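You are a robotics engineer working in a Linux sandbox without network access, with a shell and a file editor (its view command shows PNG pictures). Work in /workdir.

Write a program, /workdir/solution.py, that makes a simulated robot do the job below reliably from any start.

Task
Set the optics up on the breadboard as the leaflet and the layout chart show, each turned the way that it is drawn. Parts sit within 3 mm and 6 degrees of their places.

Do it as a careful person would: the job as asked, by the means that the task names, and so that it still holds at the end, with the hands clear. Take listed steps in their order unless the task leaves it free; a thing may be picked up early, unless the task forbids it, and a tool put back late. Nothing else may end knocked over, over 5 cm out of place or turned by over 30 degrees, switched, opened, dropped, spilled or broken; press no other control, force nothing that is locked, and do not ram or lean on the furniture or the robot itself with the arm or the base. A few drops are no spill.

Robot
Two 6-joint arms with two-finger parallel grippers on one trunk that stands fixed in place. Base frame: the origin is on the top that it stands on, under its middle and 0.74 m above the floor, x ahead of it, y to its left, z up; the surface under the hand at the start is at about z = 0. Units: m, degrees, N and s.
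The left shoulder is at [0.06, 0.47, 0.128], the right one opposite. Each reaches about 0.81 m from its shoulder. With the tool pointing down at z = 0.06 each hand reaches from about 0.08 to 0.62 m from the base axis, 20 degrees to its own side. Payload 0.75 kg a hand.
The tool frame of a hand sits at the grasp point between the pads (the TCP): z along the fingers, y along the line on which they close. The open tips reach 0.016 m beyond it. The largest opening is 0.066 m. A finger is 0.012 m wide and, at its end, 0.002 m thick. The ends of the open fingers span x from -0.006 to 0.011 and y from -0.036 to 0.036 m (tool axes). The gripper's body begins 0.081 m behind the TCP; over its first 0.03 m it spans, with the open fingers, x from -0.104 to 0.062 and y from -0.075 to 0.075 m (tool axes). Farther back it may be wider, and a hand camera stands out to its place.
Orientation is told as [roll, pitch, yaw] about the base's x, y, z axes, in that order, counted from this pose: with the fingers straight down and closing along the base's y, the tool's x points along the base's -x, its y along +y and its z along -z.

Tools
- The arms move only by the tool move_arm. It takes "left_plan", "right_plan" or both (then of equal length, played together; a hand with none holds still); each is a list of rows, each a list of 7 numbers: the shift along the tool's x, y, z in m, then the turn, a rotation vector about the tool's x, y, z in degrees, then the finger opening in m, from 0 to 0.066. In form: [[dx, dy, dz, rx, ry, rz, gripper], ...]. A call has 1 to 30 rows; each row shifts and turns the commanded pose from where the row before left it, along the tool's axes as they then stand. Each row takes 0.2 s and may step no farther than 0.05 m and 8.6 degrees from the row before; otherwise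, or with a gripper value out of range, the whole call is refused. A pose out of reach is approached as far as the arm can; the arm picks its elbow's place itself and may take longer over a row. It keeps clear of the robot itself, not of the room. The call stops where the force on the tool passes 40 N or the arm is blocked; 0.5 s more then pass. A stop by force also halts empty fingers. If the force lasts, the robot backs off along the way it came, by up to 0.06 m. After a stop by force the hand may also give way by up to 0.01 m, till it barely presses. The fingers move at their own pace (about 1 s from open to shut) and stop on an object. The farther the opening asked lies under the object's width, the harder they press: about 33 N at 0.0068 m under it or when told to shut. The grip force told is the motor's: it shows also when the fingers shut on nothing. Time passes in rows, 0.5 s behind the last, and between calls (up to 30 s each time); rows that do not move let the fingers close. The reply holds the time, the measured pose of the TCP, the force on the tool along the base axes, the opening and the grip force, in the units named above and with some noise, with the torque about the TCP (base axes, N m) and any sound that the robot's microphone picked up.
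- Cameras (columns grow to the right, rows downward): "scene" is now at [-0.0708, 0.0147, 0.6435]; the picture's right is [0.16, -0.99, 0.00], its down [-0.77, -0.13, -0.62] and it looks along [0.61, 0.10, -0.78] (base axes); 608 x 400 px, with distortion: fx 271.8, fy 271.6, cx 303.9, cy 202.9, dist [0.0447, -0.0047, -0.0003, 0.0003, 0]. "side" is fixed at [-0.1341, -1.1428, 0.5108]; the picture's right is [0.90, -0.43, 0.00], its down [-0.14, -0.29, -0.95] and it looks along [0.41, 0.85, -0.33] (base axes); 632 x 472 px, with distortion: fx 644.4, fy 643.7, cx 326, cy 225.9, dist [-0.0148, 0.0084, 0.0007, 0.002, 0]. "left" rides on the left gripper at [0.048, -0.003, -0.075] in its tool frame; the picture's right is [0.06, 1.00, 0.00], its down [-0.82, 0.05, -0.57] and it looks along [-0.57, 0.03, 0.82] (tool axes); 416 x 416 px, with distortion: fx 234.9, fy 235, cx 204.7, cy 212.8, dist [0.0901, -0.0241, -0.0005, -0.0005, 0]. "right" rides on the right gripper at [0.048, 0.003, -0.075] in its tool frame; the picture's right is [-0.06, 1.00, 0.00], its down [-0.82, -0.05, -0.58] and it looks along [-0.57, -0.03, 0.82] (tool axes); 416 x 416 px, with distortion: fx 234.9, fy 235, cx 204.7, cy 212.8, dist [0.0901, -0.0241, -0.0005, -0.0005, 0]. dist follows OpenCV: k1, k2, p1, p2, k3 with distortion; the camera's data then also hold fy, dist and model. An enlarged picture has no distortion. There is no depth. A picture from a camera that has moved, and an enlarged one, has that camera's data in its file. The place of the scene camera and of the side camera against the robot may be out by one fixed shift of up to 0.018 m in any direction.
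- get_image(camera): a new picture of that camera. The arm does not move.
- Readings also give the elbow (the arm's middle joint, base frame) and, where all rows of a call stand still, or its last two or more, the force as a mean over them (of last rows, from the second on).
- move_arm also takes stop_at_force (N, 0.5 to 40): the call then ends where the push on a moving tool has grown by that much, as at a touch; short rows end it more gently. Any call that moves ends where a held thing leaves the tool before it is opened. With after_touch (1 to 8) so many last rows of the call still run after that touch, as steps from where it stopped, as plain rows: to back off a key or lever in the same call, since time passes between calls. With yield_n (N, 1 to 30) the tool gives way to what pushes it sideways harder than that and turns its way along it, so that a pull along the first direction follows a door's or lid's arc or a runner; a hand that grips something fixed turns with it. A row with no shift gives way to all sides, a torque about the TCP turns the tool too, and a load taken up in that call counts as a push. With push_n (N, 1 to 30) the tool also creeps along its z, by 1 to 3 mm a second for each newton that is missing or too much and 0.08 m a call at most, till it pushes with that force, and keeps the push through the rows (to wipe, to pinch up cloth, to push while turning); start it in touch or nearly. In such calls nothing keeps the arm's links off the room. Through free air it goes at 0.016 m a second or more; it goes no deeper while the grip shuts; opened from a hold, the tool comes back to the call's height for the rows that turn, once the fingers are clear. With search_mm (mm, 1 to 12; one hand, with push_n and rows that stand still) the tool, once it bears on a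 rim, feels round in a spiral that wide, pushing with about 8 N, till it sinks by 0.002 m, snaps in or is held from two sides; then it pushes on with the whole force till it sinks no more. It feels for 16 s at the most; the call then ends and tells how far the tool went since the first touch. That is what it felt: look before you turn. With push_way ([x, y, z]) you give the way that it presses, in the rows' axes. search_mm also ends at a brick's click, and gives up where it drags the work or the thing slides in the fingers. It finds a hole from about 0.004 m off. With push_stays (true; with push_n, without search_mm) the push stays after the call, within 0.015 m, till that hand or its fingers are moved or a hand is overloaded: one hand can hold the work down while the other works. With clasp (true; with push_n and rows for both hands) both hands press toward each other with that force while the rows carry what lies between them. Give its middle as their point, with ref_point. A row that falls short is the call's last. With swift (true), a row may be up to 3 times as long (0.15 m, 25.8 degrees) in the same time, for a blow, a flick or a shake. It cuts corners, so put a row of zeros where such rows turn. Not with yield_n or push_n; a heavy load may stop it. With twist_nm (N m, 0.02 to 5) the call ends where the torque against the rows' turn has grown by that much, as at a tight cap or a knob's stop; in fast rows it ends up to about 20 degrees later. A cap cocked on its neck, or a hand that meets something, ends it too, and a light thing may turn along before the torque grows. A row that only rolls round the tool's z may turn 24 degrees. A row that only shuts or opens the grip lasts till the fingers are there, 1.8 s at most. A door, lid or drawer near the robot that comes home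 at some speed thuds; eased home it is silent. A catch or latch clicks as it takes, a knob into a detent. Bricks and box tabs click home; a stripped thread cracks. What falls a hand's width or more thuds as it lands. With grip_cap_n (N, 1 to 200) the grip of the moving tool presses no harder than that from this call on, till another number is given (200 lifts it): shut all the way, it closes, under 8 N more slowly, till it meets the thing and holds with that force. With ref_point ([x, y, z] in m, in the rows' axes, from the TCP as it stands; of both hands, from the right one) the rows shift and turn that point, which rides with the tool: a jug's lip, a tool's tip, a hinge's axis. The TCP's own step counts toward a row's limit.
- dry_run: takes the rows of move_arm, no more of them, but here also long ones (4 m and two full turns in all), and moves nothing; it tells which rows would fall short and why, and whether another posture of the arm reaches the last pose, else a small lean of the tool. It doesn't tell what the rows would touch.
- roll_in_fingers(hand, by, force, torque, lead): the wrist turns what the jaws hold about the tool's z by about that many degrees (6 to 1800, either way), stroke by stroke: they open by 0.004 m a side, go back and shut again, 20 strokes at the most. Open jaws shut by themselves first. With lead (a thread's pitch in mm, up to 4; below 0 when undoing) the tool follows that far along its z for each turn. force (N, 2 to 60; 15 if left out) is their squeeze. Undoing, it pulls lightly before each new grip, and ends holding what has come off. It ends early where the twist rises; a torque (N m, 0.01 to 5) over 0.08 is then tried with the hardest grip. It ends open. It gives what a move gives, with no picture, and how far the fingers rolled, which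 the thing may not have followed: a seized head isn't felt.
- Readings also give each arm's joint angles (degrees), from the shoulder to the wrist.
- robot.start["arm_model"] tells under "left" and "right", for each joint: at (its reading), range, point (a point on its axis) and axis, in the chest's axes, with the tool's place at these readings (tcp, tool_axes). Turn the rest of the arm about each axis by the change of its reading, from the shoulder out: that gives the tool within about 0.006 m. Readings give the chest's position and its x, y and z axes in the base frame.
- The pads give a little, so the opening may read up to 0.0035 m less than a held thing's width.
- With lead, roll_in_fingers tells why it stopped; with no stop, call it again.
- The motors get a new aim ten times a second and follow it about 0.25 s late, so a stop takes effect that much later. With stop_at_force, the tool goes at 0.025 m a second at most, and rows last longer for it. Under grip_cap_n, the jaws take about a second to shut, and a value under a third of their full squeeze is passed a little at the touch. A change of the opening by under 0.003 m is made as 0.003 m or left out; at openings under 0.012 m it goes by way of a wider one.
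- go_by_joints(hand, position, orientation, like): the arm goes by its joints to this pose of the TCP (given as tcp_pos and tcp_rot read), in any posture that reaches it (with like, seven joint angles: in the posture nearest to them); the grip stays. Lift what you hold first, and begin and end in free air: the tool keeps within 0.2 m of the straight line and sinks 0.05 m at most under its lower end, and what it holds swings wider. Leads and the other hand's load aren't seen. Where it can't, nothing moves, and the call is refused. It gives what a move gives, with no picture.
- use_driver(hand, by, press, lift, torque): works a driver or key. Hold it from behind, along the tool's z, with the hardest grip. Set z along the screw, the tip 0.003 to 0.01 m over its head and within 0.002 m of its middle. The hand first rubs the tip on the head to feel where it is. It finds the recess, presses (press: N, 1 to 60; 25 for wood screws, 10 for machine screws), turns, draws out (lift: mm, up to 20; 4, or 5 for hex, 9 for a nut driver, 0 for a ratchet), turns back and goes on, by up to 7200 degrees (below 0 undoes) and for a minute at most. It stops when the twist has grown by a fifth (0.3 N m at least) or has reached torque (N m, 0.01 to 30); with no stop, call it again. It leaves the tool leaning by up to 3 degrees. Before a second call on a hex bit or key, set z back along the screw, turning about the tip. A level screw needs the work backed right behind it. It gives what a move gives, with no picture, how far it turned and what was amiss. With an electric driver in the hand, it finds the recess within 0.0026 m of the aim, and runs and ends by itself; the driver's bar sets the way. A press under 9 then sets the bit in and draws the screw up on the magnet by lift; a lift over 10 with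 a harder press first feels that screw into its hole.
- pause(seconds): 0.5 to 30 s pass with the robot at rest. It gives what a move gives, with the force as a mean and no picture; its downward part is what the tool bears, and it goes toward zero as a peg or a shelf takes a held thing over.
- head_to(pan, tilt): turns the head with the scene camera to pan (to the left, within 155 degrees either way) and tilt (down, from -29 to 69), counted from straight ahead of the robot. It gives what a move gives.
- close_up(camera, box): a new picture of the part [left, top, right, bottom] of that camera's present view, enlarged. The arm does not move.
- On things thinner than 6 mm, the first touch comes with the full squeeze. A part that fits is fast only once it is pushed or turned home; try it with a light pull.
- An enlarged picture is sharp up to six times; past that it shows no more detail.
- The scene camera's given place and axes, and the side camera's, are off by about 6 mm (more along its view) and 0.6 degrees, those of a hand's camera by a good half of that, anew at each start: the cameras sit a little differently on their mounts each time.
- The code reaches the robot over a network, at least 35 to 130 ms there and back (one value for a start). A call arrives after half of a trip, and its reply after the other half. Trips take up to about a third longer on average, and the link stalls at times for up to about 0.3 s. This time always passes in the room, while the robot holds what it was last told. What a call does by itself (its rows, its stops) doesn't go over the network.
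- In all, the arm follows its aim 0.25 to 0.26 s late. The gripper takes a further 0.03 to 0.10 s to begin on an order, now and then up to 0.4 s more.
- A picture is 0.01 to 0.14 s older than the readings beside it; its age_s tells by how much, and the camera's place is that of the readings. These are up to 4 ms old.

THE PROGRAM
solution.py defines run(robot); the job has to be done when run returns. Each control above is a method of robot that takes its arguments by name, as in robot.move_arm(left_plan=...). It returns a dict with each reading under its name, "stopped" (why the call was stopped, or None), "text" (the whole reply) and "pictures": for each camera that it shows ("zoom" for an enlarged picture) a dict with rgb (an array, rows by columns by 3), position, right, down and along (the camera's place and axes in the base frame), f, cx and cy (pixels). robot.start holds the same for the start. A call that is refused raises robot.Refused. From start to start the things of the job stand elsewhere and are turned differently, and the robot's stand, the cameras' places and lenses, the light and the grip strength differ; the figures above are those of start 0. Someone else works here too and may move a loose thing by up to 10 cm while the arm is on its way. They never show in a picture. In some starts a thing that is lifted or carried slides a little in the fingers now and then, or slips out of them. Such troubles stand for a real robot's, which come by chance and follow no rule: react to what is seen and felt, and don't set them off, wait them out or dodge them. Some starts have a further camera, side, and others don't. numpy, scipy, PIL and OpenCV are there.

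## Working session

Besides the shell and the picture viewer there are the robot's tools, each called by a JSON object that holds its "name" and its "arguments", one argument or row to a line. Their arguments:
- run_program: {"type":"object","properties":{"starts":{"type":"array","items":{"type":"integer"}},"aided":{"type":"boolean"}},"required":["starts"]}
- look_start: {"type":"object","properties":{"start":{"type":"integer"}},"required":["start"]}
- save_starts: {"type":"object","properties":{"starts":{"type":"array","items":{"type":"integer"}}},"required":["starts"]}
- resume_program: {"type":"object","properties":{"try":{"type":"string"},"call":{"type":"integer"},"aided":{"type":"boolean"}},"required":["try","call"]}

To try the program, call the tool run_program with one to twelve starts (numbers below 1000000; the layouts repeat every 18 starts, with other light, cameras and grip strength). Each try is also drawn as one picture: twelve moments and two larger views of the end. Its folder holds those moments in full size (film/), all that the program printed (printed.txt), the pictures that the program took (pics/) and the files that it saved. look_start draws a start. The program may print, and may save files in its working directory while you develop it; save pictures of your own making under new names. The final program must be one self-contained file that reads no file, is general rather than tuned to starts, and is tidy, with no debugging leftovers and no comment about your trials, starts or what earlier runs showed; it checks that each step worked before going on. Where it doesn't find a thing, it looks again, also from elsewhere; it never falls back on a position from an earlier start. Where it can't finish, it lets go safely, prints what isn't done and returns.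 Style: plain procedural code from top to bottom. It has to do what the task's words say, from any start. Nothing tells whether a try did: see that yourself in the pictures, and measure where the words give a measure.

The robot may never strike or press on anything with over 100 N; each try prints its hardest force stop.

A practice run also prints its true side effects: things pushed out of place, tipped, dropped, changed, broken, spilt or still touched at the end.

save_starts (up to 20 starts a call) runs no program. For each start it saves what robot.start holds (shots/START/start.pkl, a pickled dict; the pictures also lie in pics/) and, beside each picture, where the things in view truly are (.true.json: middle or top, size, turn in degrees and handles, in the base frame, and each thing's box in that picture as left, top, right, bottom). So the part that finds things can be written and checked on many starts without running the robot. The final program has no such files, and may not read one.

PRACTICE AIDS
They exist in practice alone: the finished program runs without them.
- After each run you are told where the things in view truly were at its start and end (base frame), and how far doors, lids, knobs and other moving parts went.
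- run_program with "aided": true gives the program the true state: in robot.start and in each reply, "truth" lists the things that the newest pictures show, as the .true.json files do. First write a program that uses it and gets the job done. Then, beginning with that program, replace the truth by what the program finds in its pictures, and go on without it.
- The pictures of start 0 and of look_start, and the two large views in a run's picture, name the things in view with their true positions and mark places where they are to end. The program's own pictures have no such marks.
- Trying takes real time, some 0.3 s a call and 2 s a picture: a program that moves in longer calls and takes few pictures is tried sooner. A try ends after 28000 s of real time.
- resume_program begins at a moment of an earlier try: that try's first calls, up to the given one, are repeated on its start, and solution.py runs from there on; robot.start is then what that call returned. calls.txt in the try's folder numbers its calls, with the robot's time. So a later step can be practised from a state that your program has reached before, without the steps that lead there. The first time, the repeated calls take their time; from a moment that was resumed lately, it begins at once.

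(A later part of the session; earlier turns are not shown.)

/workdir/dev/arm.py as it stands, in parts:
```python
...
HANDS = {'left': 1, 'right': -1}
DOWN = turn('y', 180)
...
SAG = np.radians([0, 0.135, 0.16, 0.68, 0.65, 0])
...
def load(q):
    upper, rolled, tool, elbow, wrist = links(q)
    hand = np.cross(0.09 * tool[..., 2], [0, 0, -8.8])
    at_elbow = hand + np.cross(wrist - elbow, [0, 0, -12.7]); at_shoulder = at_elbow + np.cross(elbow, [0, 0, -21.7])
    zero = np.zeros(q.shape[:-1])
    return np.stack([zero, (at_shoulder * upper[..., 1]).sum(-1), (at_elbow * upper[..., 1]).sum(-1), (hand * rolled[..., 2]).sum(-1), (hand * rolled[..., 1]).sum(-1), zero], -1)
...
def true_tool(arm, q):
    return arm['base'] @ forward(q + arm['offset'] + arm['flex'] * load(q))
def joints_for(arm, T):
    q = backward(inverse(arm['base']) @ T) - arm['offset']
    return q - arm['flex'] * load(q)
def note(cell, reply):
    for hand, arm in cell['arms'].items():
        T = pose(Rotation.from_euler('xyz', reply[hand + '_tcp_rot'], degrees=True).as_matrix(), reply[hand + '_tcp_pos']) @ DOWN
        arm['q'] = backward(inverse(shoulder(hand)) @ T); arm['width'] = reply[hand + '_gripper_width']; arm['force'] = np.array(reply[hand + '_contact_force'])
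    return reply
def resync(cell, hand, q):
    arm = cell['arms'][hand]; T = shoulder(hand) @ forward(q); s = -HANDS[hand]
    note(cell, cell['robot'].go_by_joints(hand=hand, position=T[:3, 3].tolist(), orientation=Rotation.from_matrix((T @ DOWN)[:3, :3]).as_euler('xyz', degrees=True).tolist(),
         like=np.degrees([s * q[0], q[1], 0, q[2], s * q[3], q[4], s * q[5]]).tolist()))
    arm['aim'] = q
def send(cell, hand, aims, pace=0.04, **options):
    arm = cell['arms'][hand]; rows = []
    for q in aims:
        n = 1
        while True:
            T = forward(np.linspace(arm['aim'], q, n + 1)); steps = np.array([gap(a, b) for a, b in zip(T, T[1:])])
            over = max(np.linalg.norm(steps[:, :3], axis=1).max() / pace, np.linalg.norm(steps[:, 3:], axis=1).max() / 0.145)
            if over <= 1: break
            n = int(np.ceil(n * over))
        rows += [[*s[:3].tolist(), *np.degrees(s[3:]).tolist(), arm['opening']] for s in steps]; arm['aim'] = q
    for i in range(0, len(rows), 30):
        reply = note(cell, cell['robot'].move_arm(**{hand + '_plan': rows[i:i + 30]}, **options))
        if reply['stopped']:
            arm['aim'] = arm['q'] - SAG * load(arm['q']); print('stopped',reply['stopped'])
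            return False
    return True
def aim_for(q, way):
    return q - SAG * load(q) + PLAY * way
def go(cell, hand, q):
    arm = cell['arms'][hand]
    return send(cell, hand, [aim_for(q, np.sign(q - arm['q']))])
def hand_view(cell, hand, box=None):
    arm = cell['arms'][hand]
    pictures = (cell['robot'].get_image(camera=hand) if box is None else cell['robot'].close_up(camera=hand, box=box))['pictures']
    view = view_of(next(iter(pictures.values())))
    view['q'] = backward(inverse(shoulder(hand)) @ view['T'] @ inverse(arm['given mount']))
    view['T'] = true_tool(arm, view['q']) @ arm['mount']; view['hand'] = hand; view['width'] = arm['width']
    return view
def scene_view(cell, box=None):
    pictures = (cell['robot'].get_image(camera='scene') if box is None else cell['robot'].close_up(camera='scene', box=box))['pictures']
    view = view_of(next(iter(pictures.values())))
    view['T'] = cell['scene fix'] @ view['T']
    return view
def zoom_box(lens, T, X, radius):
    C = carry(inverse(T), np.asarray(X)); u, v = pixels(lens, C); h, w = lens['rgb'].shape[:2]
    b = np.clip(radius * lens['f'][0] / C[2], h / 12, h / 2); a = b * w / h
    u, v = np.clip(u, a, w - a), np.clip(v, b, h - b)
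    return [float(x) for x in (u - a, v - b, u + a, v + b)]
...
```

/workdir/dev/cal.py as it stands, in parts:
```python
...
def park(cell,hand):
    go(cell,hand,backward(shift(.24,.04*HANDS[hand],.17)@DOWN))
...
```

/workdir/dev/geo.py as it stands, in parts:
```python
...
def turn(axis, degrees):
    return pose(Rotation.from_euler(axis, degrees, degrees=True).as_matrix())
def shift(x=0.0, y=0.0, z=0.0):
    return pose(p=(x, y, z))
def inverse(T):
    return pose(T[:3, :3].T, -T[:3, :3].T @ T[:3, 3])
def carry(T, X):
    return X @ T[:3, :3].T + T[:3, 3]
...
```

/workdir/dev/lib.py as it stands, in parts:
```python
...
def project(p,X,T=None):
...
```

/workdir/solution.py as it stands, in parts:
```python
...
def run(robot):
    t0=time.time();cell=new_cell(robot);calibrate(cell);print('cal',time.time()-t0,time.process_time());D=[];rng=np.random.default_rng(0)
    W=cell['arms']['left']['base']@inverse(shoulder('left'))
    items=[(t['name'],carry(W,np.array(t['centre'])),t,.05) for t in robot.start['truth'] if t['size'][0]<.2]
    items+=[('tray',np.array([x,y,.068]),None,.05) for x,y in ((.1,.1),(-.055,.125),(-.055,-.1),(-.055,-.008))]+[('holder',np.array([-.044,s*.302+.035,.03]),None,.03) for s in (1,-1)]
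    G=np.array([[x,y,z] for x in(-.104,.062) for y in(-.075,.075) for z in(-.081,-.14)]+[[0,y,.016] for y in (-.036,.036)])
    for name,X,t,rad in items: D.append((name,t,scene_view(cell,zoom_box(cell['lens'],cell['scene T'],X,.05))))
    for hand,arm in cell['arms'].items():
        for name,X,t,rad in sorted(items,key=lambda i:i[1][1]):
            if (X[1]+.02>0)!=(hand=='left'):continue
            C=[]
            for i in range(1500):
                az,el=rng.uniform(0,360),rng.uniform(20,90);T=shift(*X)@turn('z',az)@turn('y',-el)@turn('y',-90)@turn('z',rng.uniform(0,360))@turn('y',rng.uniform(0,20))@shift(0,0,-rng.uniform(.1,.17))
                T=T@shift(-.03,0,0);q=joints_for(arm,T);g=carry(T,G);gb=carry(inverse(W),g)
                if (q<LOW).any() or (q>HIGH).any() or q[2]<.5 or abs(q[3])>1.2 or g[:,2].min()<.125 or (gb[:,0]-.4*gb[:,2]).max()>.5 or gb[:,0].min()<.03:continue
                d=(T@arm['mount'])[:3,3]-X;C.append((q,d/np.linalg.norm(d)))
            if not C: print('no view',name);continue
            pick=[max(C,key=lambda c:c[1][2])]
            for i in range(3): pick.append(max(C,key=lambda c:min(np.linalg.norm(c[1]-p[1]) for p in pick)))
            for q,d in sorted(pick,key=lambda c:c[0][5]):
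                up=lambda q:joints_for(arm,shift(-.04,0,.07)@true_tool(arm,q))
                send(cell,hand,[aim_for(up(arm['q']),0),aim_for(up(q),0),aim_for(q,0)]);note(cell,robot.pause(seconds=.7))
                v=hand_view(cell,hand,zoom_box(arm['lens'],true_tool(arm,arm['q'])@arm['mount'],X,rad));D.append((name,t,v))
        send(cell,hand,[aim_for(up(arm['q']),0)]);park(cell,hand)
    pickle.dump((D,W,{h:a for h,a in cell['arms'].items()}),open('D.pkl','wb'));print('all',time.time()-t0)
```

{"name": "run_program", "arguments": {
  "starts": [7,16],
  "aided": true
}}

```text
start 7: the program ran to its end; ended at 625 s after 396 calls; force stops 3, the hardest at 50 N; side effects: none; picture: runs/006_start7/film.png
truly, at the start (base frame, m): fibre collimator middle [0.185, -0.417, 0.039], turned -104.0 degrees; half-wave plate middle [0.207, 0.295, 0.041], turned 30.0 degrees; brass iris middle [0.538, -0.037, 0.045], turned 43.0 degrees; silver mirror middle [0.204, 0.437, 0.012], turned 7.0 degrees; silver mirror middle [0.247, -0.499, 0.019], turned -16.0 degrees; silver mirror middle [0.348, 0.062, 0.029], turned -15.0 degrees; quarter-wave plate middle [0.202, -0.142, 0.041], turned 119.0 degrees; focusing lens middle [0.383, 0.151, 0.053], turned -52.0 degrees; red photodiode middle [0.511, 0.08, 0.047], turned 86.0 degrees; beam dump middle [0.289, -0.381, 0.039], turned -97.0 degrees; optical isolator middle [0.102, -0.178, 0.013], turned 128.0 degrees; splitter cube middle [0.259, 0.534, 0.015], turned 38.0 degrees; vapour cell middle [0.128, -0.278, 0.014], turned -31.0 degrees; magnetic shield middle [0.484, 0.484, 0.017], turned 43.0 degrees; filter block middle [0.42, -0.37, 0.018], turned -41.0 degrees; leaflet middle [0.659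, 0.283, 0.133], turned -90.0 degrees
truly, at the end (base frame, m): fibre collimator middle [0.185, -0.417, 0.039], turned -104.0 degrees; half-wave plate middle [0.207, 0.295, 0.041], turned 30.0 degrees; brass iris middle [0.538, -0.037, 0.045], turned 43.0 degrees; silver mirror middle [0.204, 0.437, 0.012], turned 7.0 degrees; silver mirror middle [0.247, -0.499, 0.019], turned -16.0 degrees; silver mirror middle [0.348, 0.062, 0.029], turned -15.0 degrees; quarter-wave plate middle [0.202, -0.142, 0.041], turned 119.0 degrees; focusing lens middle [0.388, 0.182, 0.022], turned -124.0 degrees; red photodiode middle [0.511, 0.08, 0.047], turned 86.0 degrees; beam dump middle [0.289, -0.381, 0.039], turned -97.0 degrees; optical isolator middle [0.102, -0.178, 0.013], turned 128.0 degrees; splitter cube middle [0.259, 0.534, 0.015], turned 38.0 degrees; vapour cell middle [0.128, -0.278, 0.014], turned -31.0 degrees; magnetic shield middle [0.484, 0.484, 0.017], turned 43.0 degrees; filter block middle [0.42, -0.37, 0.018], turned -41.0 degrees
board 0.49924006381956015 [ 0.3643  0.0465 -0.0073 -0.0021  0.0103 -0.0068]
left 0.4 [ -5.6   4.    3.5 -43.9 -22.9 -37.2] [0.]
left 0.38 [ -6.2  -1.1   2.4 -12.4  11.5   3.2] [0.3 0.3]
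left 0.51 [  4.6  -1.1  -1.5  -1.  -16.7  -2.1] [0.6 2.6 1.4]
left 0.5 [ 0.8  0.5 -0.2  6.7 -4.7 -2.3] [0.3 3.5 0.9 0.7]
left 0.52 [ 2.3  0.5  0.1  1.4 -6.2 -4.4] [0.6 3.7 1.1 0.9 0.9]
left 0.48 [ 0.5  0.8  0.4  3.1 -1.4  0.6] [0.7 3.6 1.4 0.9 0.8 0.5]
left 0.41 [  1.8  -4.2   1.1 -12.2  -7.4  -7.3] [1.4 2.8 2.  1.  0.8 0.5 2.8]
left 0.45 [-0.4 -2.1 -1.2 -4.6 -0.7 -0.6] [1.2 3.3 1.3 1.3 0.8 0.9 3.3 1.2]
[ 0.13 -0.03 -0.12 -2.27 -2.62 -0.47 -0.58  0.94  2.15 -0.1   0.11  0.07 -1.19  0.87  0.78 -0.14 -0.17  0.26  0.   -0.02  0.06  0.28  0.12  0.  ]
right 0.38 [  3.2  -0.2   1.8 -21.1 -37.3  12.9] [0.]
right 0.4 [ 2.6 -2.6 -0.7 -2.1 -8.3  2.4] [0.3 0.3]
right 0.53 [-4.   1.5 -0.2  3.7 17.6  1.7] [0.6 2.4 1.4]
right 0.44 [-1.  -0.6 -1.3  5.1  6.5  4.7] [0.5 3.3 1.2 1.1]
right 0.57 [-0.7  0.9 -1.2 -0.  -0.2  2.9] [0.9 3.6 0.9 0.9 0.8]
right 0.47 [-0.8  0.3 -0.1  0.7  4.1  0.7] [0.8 3.7 0.9 0.9 0.7 0.5]
right 0.41 [-5.  -2.5  0.8 -7.1 16.5 12.4] [1.4 3.1 1.3 1.  0.8 0.4 3. ]
right 0.46 [ 0.1 -1.2 -0.5 -3.4  0.3  0.1] [1.2 3.4 0.9 1.  0.9 0.5 3.1 0.7]
[ 0.03  0.22 -0.17 -1.45 -0.8   1.87  0.61 -0.61 -0.38  0.08  0.28  0.23 -1.44  0.38 -0.88 -0.01 -0.44  0.05 -0.   -0.02  0.06  0.38  0.17  0.  ]
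cal 41.43472623825073 6.919731857
stopped stopped in row 4 (left hand): the force on the tool passed its limit at 50 N (the readings are from after the stop); the commanded pose is now the measured one
stopped stopped in row 10 (left hand): the force on the tool passed its limit at 46 N (the readings are from after the stop); the commanded pose is now the measured one
stopped stopped in row 15 (right hand): the force on the tool passed its limit at 47 N (the readings are from after the stop); the commanded pose is now the measured one
all 257.45302653312683

start 16: the program ran to its end; ended at 557 s after 391 calls; force stops 2, the hardest at 63 N; side effects: none; picture: runs/006_start16/film.png
truly, at the start (base frame, m): fibre collimator middle [0.311, -0.337, 0.039], turned -1.0 degrees; half-wave plate middle [0.34, 0.317, 0.041], turned 105.0 degrees; brass iris middle [0.279, -0.274, 0.045], turned 170.0 degrees; silver mirror middle [0.369, 0.407, 0.024], turned 109.0 degrees; silver mirror middle [0.294, -0.478, 0.019], turned 21.0 degrees; silver mirror middle [0.484, 0.459, 0.019], turned 47.0 degrees; quarter-wave plate middle [0.433, -0.025, 0.053], turned 89.0 degrees; focusing lens middle [0.241, 0.587, 0.041], turned -124.0 degrees; red photodiode middle [0.444, 0.08, 0.059], turned 2.0 degrees; beam dump middle [0.464, -0.402, 0.039], turned -142.0 degrees; optical isolator middle [0.058, -0.245, 0.013], turned 137.0 degrees; splitter cube middle [0.11, 0.621, 0.015], turned -93.0 degrees; vapour cell middle [0.056, -0.111, 0.014], turned 11.0 degrees; magnetic shield middle [0.357, 0.562, 0.017], turned 54.0 degrees; filter block middle [0.055, -0.338, 0.018], turned -43.0 degrees; layout chart middle [0.608, -0.133, 0.133],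 turned -88.0 degrees
truly, at the end (base frame, m): fibre collimator middle [0.311, -0.337, 0.039], turned -1.0 degrees; half-wave plate middle [0.34, 0.317, 0.041], turned 105.0 degrees; brass iris middle [0.279, -0.274, 0.045], turned 170.0 degrees; silver mirror middle [0.369, 0.407, 0.024], turned 109.0 degrees; silver mirror middle [0.294, -0.478, 0.019], turned 21.0 degrees; silver mirror middle [0.484, 0.459, 0.019], turned 47.0 degrees; quarter-wave plate middle [0.433, -0.025, 0.053], turned 89.0 degrees; focusing lens middle [0.241, 0.587, 0.041], turned -124.0 degrees; red photodiode middle [0.444, 0.08, 0.059], turned 2.0 degrees; beam dump middle [0.464, -0.402, 0.039], turned -142.0 degrees; optical isolator middle [0.058, -0.245, 0.013], turned 137.0 degrees; splitter cube middle [0.11, 0.621, 0.015], turned -93.0 degrees; vapour cell middle [0.056, -0.111, 0.014], turned 11.0 degrees; magnetic shield middle [0.359, 0.564, 0.017], turned 54.0 degrees; filter block middle [0.055, -0.338, 0.018], turned -43.0 degrees; leaflet middle [0.601, 0.347, 0.133], turned -90.0 degrees
board 0.4932189385563823 [ 0.3163  0.0949  0.0034 -0.0002  0.0045  0.0027]
left 0.42 [ -9.7   3.    5.4 -40.3  -5.   32.4] [0.]
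left 0.41 [ -0.2  -6.   -3.3 -12.6   0.   -1.2] [0.5 0.4]
left 0.51 [-0.5  0.1 -0.1 -0.5  0.5  0.2] [0.6 0.4 0.1]
left 0.5 [ 0.3  0.9  0.   2.3 -1.1  1.5] [0.8 0.4 0.3 0.5]
left 0.51 [ 2.7 -0.  -0.7 -1.3 -7.2 -4. ] [1.  0.5 0.6 0.7 1.2]
left 0.5 [ 0.3  1.   0.1  3.7 -0.8  0.9] [1.1 0.5 0.7 0.7 0.9 0.6]
left 0.36 [  0.8  -4.1   2.1 -13.5  -7.6  -4.7] [1.5 1.1 1.  0.8 1.  0.9 3.8]
left 0.48 [ 0.2 -2.  -0.7 -3.  -1.2 -0.8] [1.2 1.  0.9 1.  0.9 1.1 4.3 1. ]
[-0.03  0.32 -0.35  0.38 -1.93  1.56 -3.19 -3.08 -0.02 -0.23  0.14  0.16 -0.89 -6.25  0.92  0.   -0.48 -0.07  0.   -0.01  0.08  0.19 -0.04  0.  ]
right 0.45 [-7.2 -2.   1.7 15.4 -4.7 -0.6] [0.]
right 0.42 [  5.   -7.6  -1.1  -4.5 -26.   -9.8] [0.4 0.4]
right 0.53 [-4.9 -0.1 -0.8  1.2 18.3  3.1] [0.7 2.8 1.4]
right 0.51 [-0.4 -0.   0.   5.7  4.3  1.7] [0.4 3.7 0.9 0.6]
right 0.55 [-1.6  0.5  0.7  1.8 -0.   0.8] [0.5 3.9 1.3 0.7 0.6]
skip 5 [ 62.  53.  11.   9. 110. 125.]
right 0.44 [ -3.4  -4.1   1.8 -10.8  13.    6.7] [1.  3.3 1.5 0.9 0.9 3.8]
right 0.54 [-0.8 -1.4 -0.4 -2.8  2.2  1.3] [1.  3.8 1.2 1.  1.  3.9 0.8]
[ 0.08 -0.51  0.51  0.17  0.27  0.4   3.24 -3.83  3.45  0.52 -0.23 -0.18 11.19 -5.5  -0.19  0.09  0.    0.17  0.    0.   -0.    0.24  0.12  0.  ]
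cal 42.41740965843201 6.625703099
stopped stopped in row 12 (left hand): the force on the tool passed its limit at 63 N (the readings are from after the stop); the commanded pose is now the measured one
stopped stopped in row 14 (left hand): the force on the tool passed its limit at 55 N (the readings are from after the stop); the commanded pose is now the measured one
stopped stopped in row 1 (right hand): the arm was blocked (arm near the robot's body); the commanded pose is now the measured one
stopped stopped in row 1 (right hand): the arm was blocked (hand on the robot's body); the commanded pose is now the measured one
stopped stopped in row 3 (right hand): the arm was blocked (arm near the robot's body); the commanded pose is now the measured one
stopped stopped in row 10 (right hand): the arm was blocked; the commanded pose is now the measured one
stopped stopped in row 1 (right hand): the arm was blocked (arm near the robot's body); the commanded pose is now the measured one
all 247.39001750946045
```

```bash
cd /workdir; cat > dev/t8.py <<'E'
import pickle,sys
from cal import *
DD=[pickle.load(open(f'/workdir/runs/006_start{s}/D.pkl','rb')) for s in (7,16)]
def show(names,out,n=6,sz=300):
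    rows=[]
    for name in names:
        vs=[d[2]['rgb'] for D in DD for d in D[0] if d[0]==name and 'hand' in d[2]]
        vs=vs if name in('silver mirror','tray') else vs[:4]+vs[4:8:2]
        vs=vs[:18]+[np.zeros((sz,sz,3),'u1')]*((-len(vs[:18]))%n)
        vs=[cv2.resize((255*(v/255.)**.75).astype('u1'),(sz,sz),interpolation=cv2.INTER_AREA) for v in vs]
        rows+=[np.hstack(vs[i:i+n]) for i in range(0,len(vs),n)]
    cv2.imwrite(out,np.vstack(rows)[...,::-1])
show(['silver mirror','fibre collimator'],'/tmp/a.png')
show(['brass iris','quarter-wave plate','red photodiode','beam dump'],'/tmp/b.png')
show(['tray'],'/tmp/c.png')
E
cd dev; python t8.py
```

```text
(no output)
```

View /tmp/a.png

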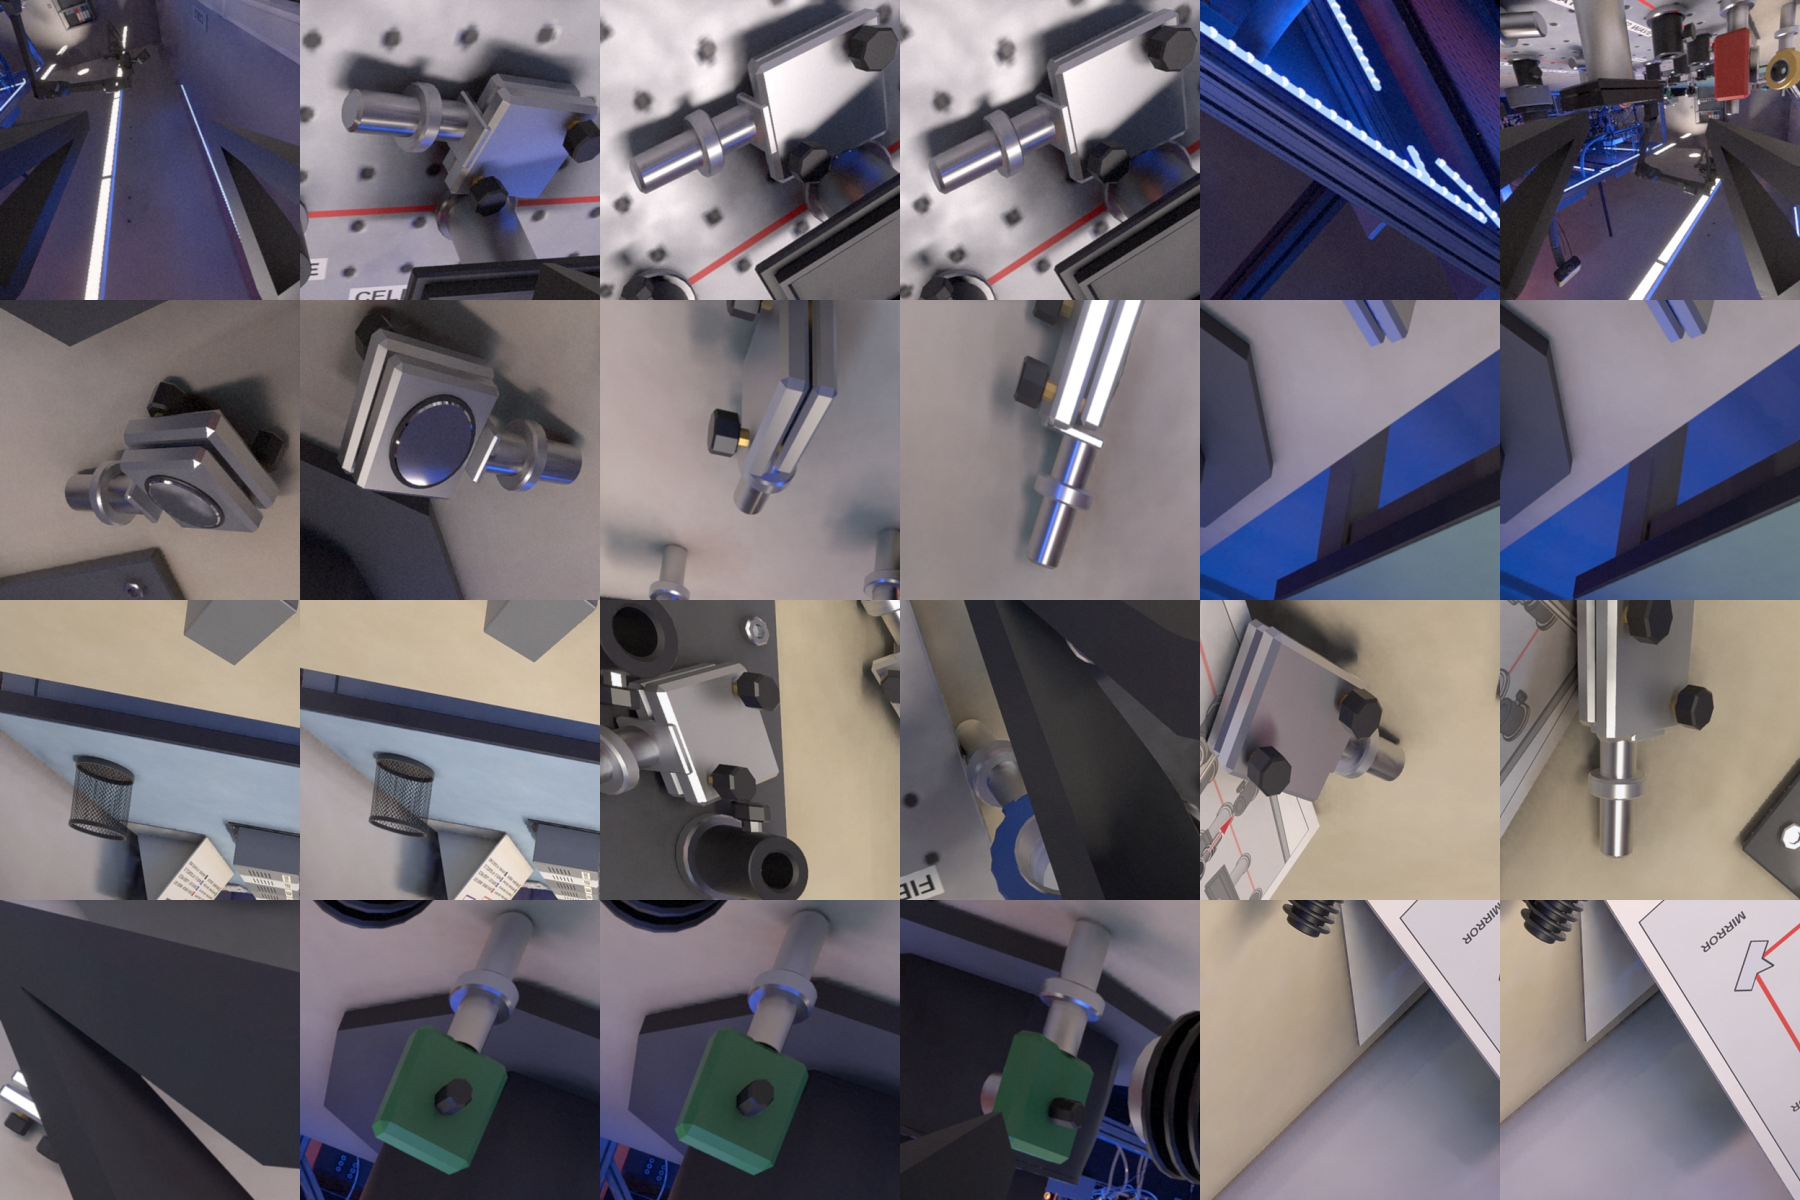

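View /tmp/b.png

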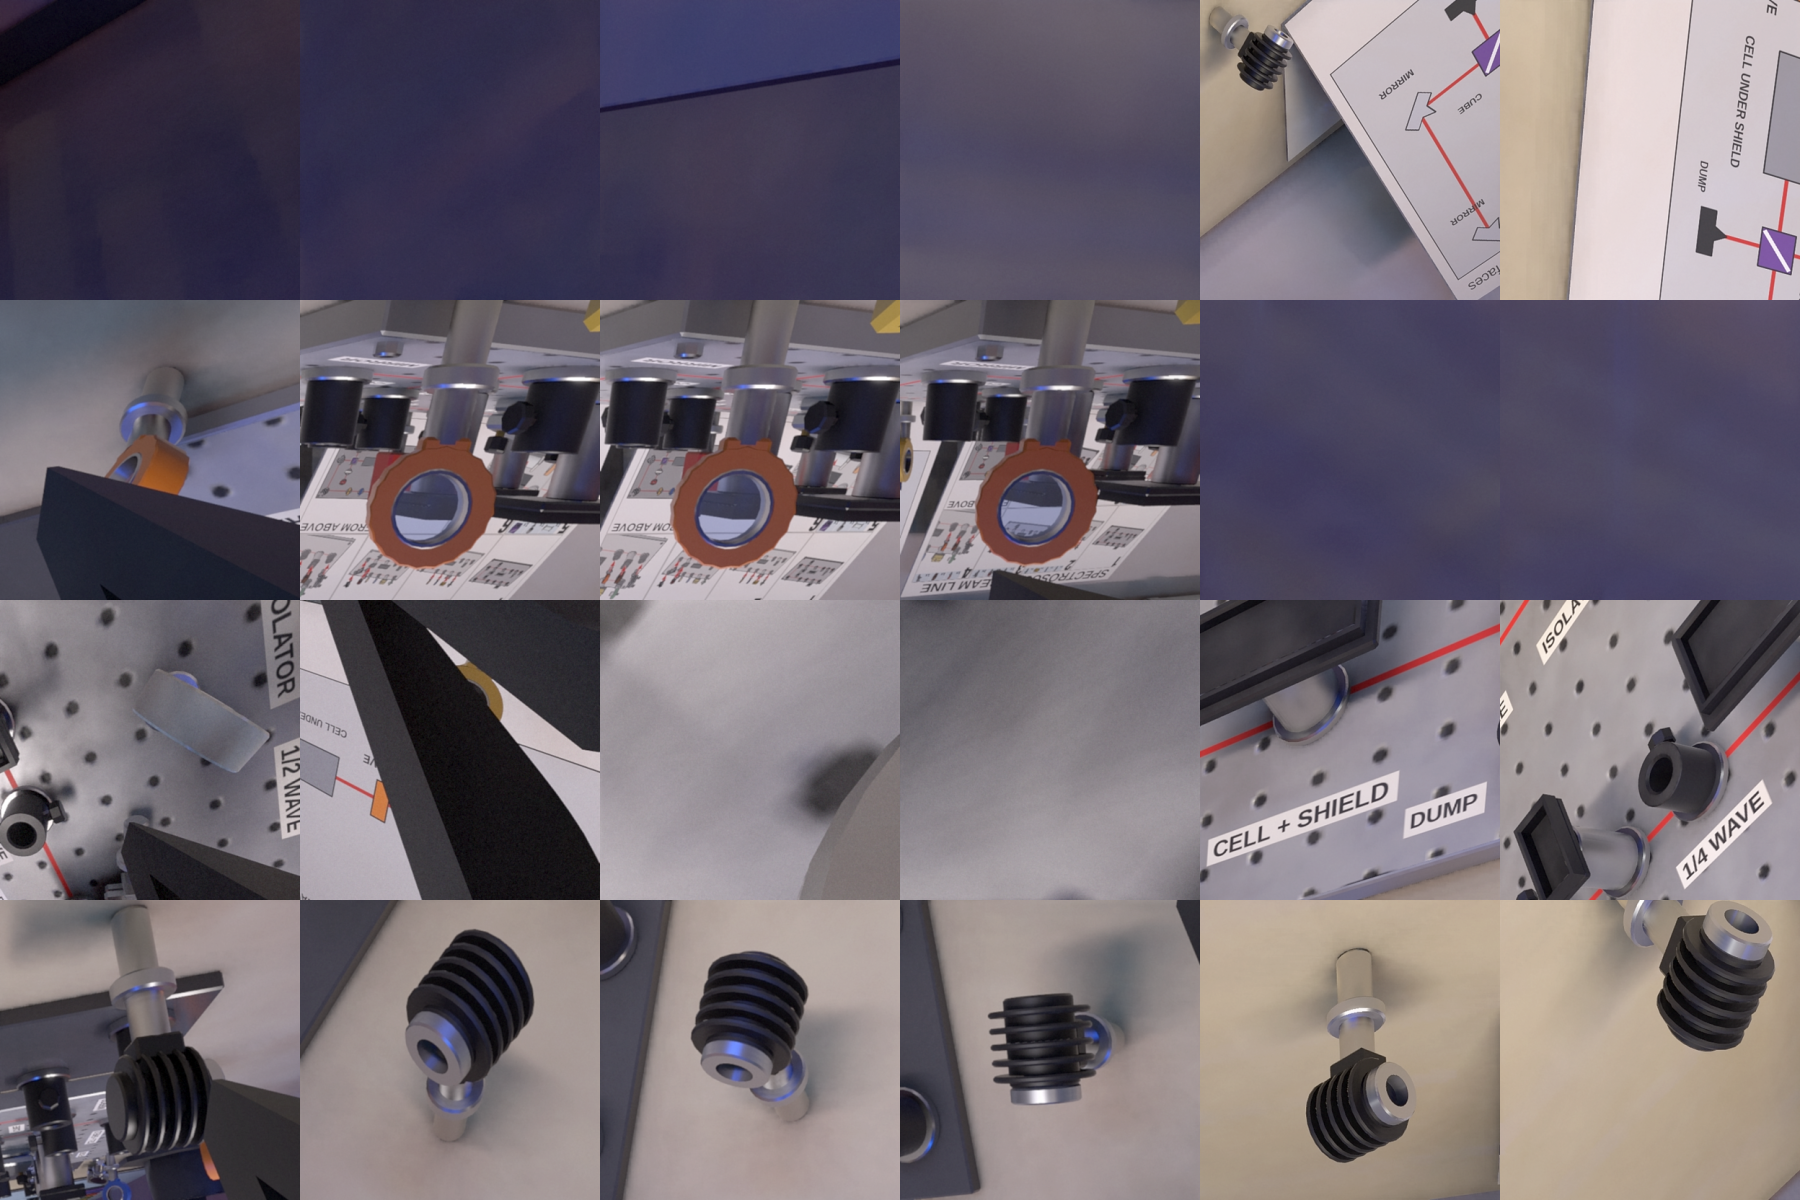

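View /tmp/c.png

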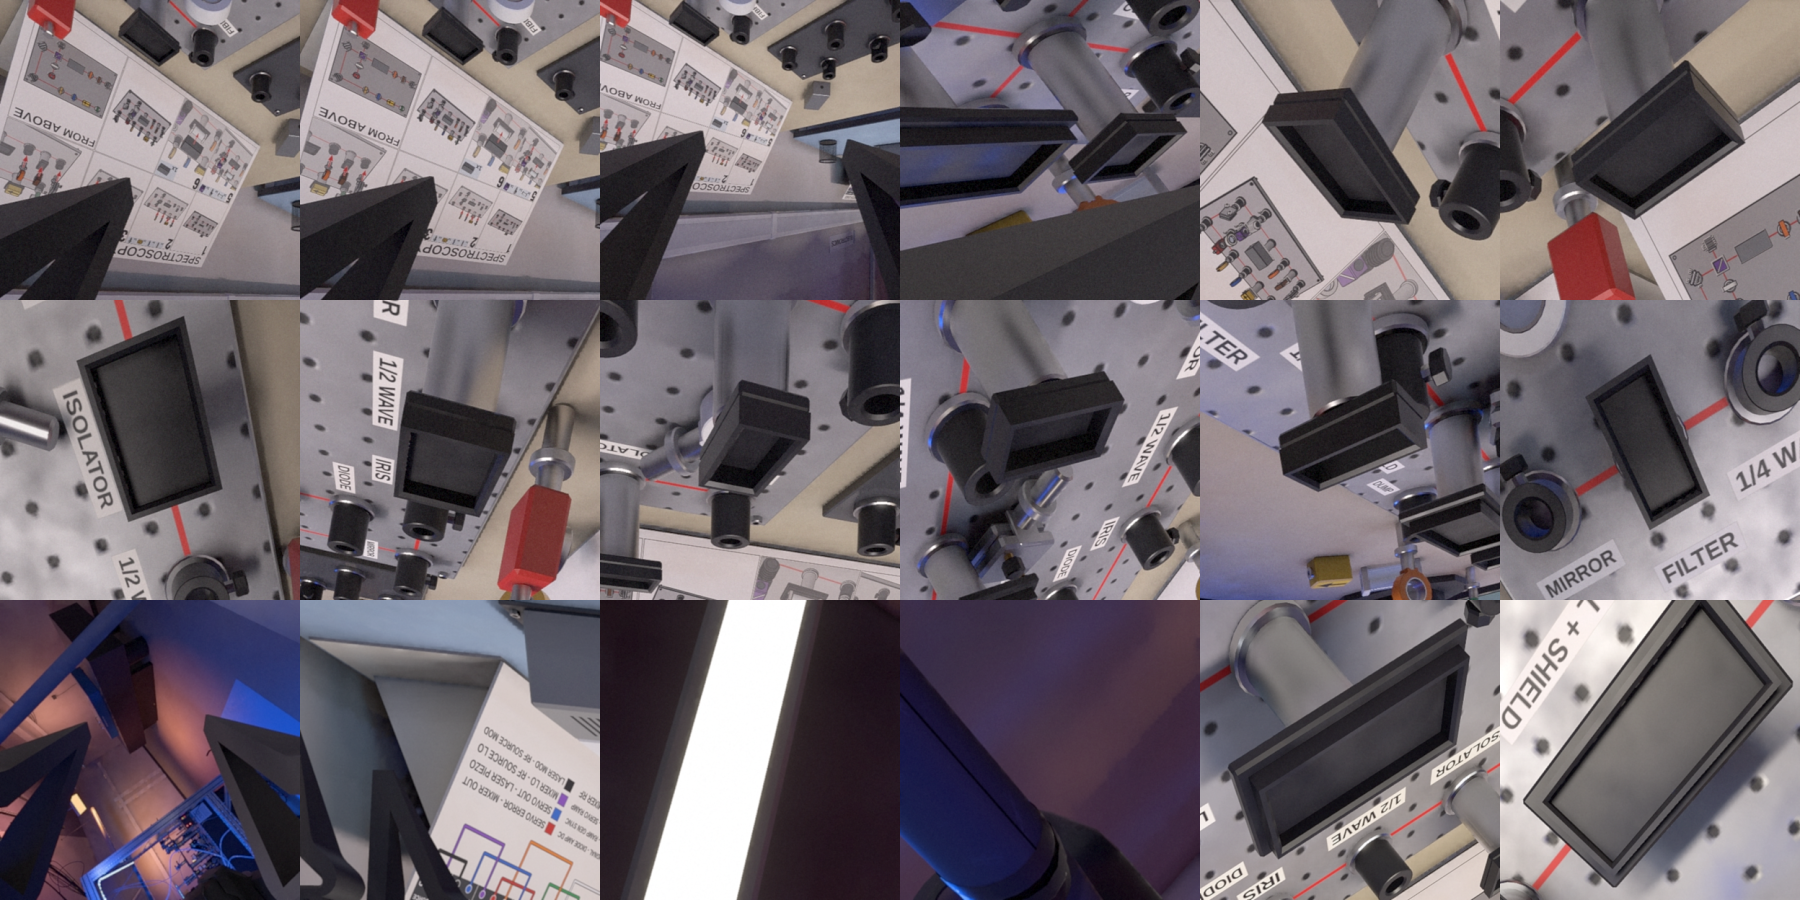

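```bash
cd /workdir; sed -n '62,70p' runs/006_start7/calls.txt | cut -c1-250; cat > dev/t9.py <<'E'
import pickle
from geo import *
import lib
D=pickle.load(open('/workdir/runs/005_start7/D.pkl','rb'));_,vs,Bs=pickle.load(open('/tmp/cal7.pkl','rb'))
M=Bs@inverse(shift(.3645,.0465)@turn('z',-.37))
p=D[0][2];im=cv2.resize((255*(p['rgb']/255.)**.6).astype('u1'),None,fx=2.2,fy=2.2,interpolation=cv2.INTER_CUBIC)
side=pickle.load(open('/workdir/shots/7/start.pkl','rb'))['pictures']['side'];im2=cv2.resize((255*(side['rgb']/255.)**.6).astype('u1'),None,fx=2.2,fy=2.2,interpolation=cv2.INTER_CUBIC)
def poly(X,c=(0,255,0)):
    for I,pp,MM_ in((im,p,M),(im2,side,np.eye(4))):
        uv=(lib.project(pp,carry(MM_,np.array(X,float)))+.5)*2.2;cv2.polylines(I,[uv.astype('i4')],True,c,1)
def ring(x,y,z,r):poly([[x+r*np.cos(a),y+r*np.sin(a),z] for a in np.linspace(0,6.28,30)])
for s in (1,-1):
    ring(.06,.47*s,0,.11);ring(.06,.47*s,.02,.11);ring(.06,.47*s,.08,.07);ring(.06,.47*s,.16,.06)
    poly([[.06-.2,.47*s-.055,.06],[-.0,.47*s-.055,.06],[-.0,.47*s+.055,.06],[-.14,.47*s+.055,.06]])
ring(0,0,0,.05);ring(0,0,.2,.02);ring(0,0,.4,.02);ring(-.05,0,.2,.02)
x=.659-.0965;y=.283;poly([[x,y-.21,0],[x,y+.21,0],[x+.135,y+.21,.265],[x+.135,y-.21,.265]],(255,0,0))
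cv2.imwrite('/tmp/a.png',np.vstack([im[:,:1330],im2[60:860,:1330]])[...,::-1])
E
cd dev; python t9.py
```

```text
62 80.5 s close_up
63 80.5 s close_up
64 80.6 s close_up
65 80.7 s close_up
66 80.7 s close_up
67 80.8 s close_up
68 80.8 s close_up
69 80.9 s close_up
70 80.9 s close_up
```

View /tmp/a.png

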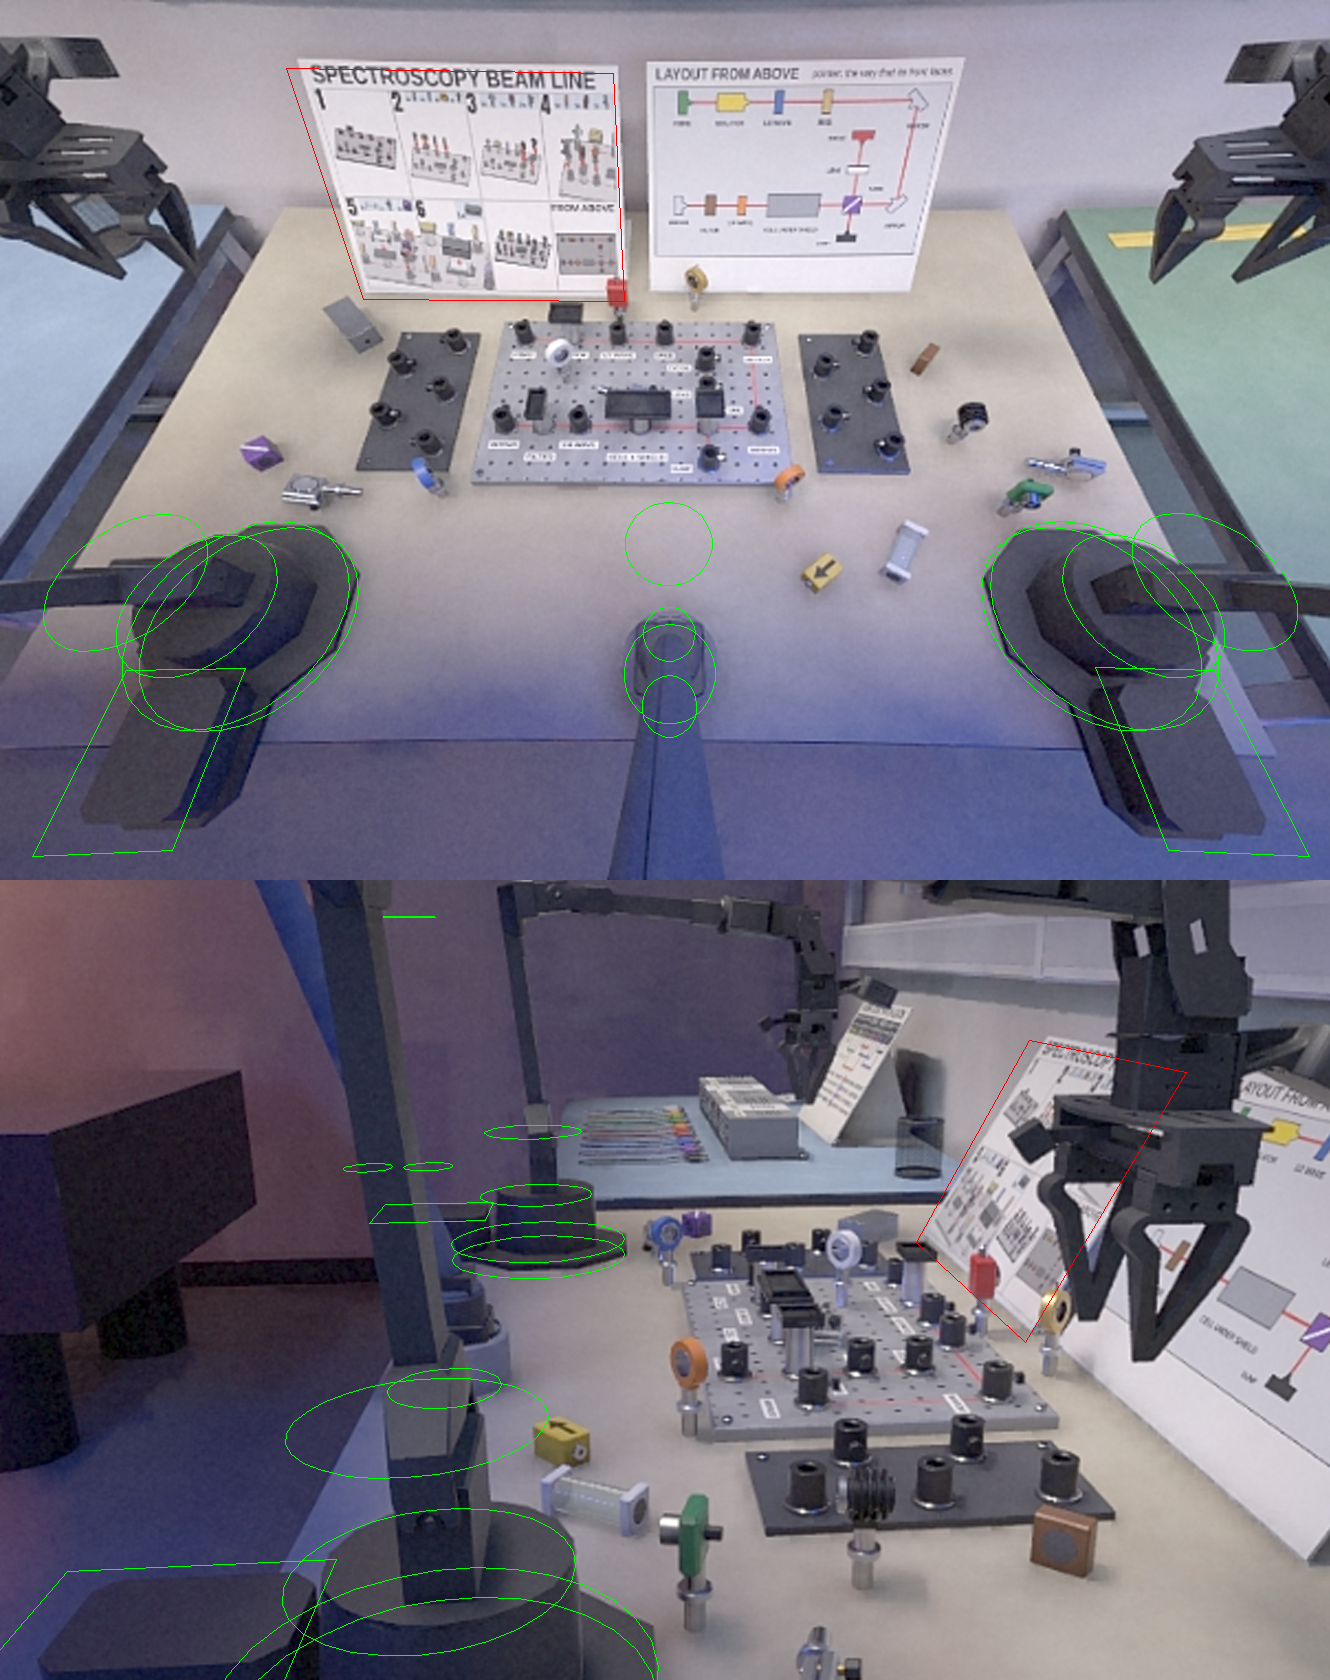

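```bash
cd /workdir; python - <<'E'
s=open('dev/arm.py').read()
s=s.replace("""        if reply['stopped']:
            arm['aim'] = arm['q'] - SAG * load(arm['q']); print('stopped',reply['stopped'])
            return False
""","""        extra=[l for l in reply['text'].split('\\n') if not l.startswith(('time_s','left_','right_','chest','head','left joints','right joints'))]
        if extra: print('TEXT',extra)
        if reply['stopped'] or 'commanded pose' in reply['text']:
            arm['aim'] = arm['q']; print('stopped',reply['stopped'])
            return False
    if np.abs(arm['aim']-arm['q']).max()>.06: print('DRIFT',np.degrees(arm['aim']).round(),np.degrees(arm['q']).round())
""")
open('dev/arm.py','w').write(s)
s=open('solution.py').read()
s=s.replace("az,el=rng.uniform(0,360),rng.uniform(20,90)","az,el=rng.uniform(0,360),rng.uniform(35,90)")
s=s.replace("q[2]<.5 or abs(q[3])>1.2 or","q[2]<.6 or abs(q[3])>.9 or T[2,2]>-.65 or q[4]>2 or abs(q[5])>2.7 or np.hypot(gb[:,0]-.06,abs(gb[:,1])-.47).min()<.13 or abs(q[0])>1.6 or")
s=s.replace("send(cell,hand,[aim_for(up(arm['q']),0),aim_for(up(q),0),aim_for(q,0)]);","send(cell,hand,[up(arm['q']),up(q),aim_for(q,0)]);resync(cell,hand,aim_for(q,0));")
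s=s.replace("up=lambda q:joints_for(arm,shift(-.04,0,.07)@true_tool(arm,q))","up=lambda q:q+[0,-.17,0,0,0,0]")
s=s.replace("rng.uniform(.1,.17)","rng.uniform(.08,.2)").replace("range(1500)","range(2500)").replace("for name,X,t,rad in sorted(items,key=lambda i:i[1][1]):","for name,X,t,rad in sorted(items,key=lambda i:i[1][1]):\n            if name=='silver mirror' and X[0]<0:continue")
s=s.replace("    pickle.dump((D,W","""    for hand,arm in cell['arms'].items():
        go(cell,hand,joints_for(arm,shift(-.12,.06*HANDS[hand],.2)@turn('z',-90*HANDS[hand])@DOWN));note(cell,robot.pause(seconds=.7))
        for o in (.066,.04,.02,0):
            arm['opening']=o;send(cell,hand,[arm['aim']]);note(cell,robot.pause(seconds=1));T=true_tool(arm,arm['q'])
            D.append(('finger',(T,arm['width']),hand_view(cell,hand)));D.append(('finger',(T,arm['width']),hand_view(cell,hand,[100,90,316,306])))
        for yaw,tilt in ((-90,0),(0,0),(0,-35),(-45,0),(-135,0)):
          for o in (.066,0):
            arm['opening']=o;go(cell,hand,joints_for(arm,shift(-.12,.06*HANDS[hand],.17)@turn('z',yaw*HANDS[hand])@DOWN@turn('y',tilt)));note(cell,robot.pause(seconds=1));T=true_tool(arm,arm['q'])
            D.append(('grip',(T,arm['width']),scene_view(cell,zoom_box(cell['lens'],cell['scene T'],carry(T,np.array([0,0,-.06])),.11))))
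        arm['opening']=.066;park(cell,hand)
    pickle.dump((D,W""")
open('solution.py','w').write(s)
E
```

```text
(no output)
```

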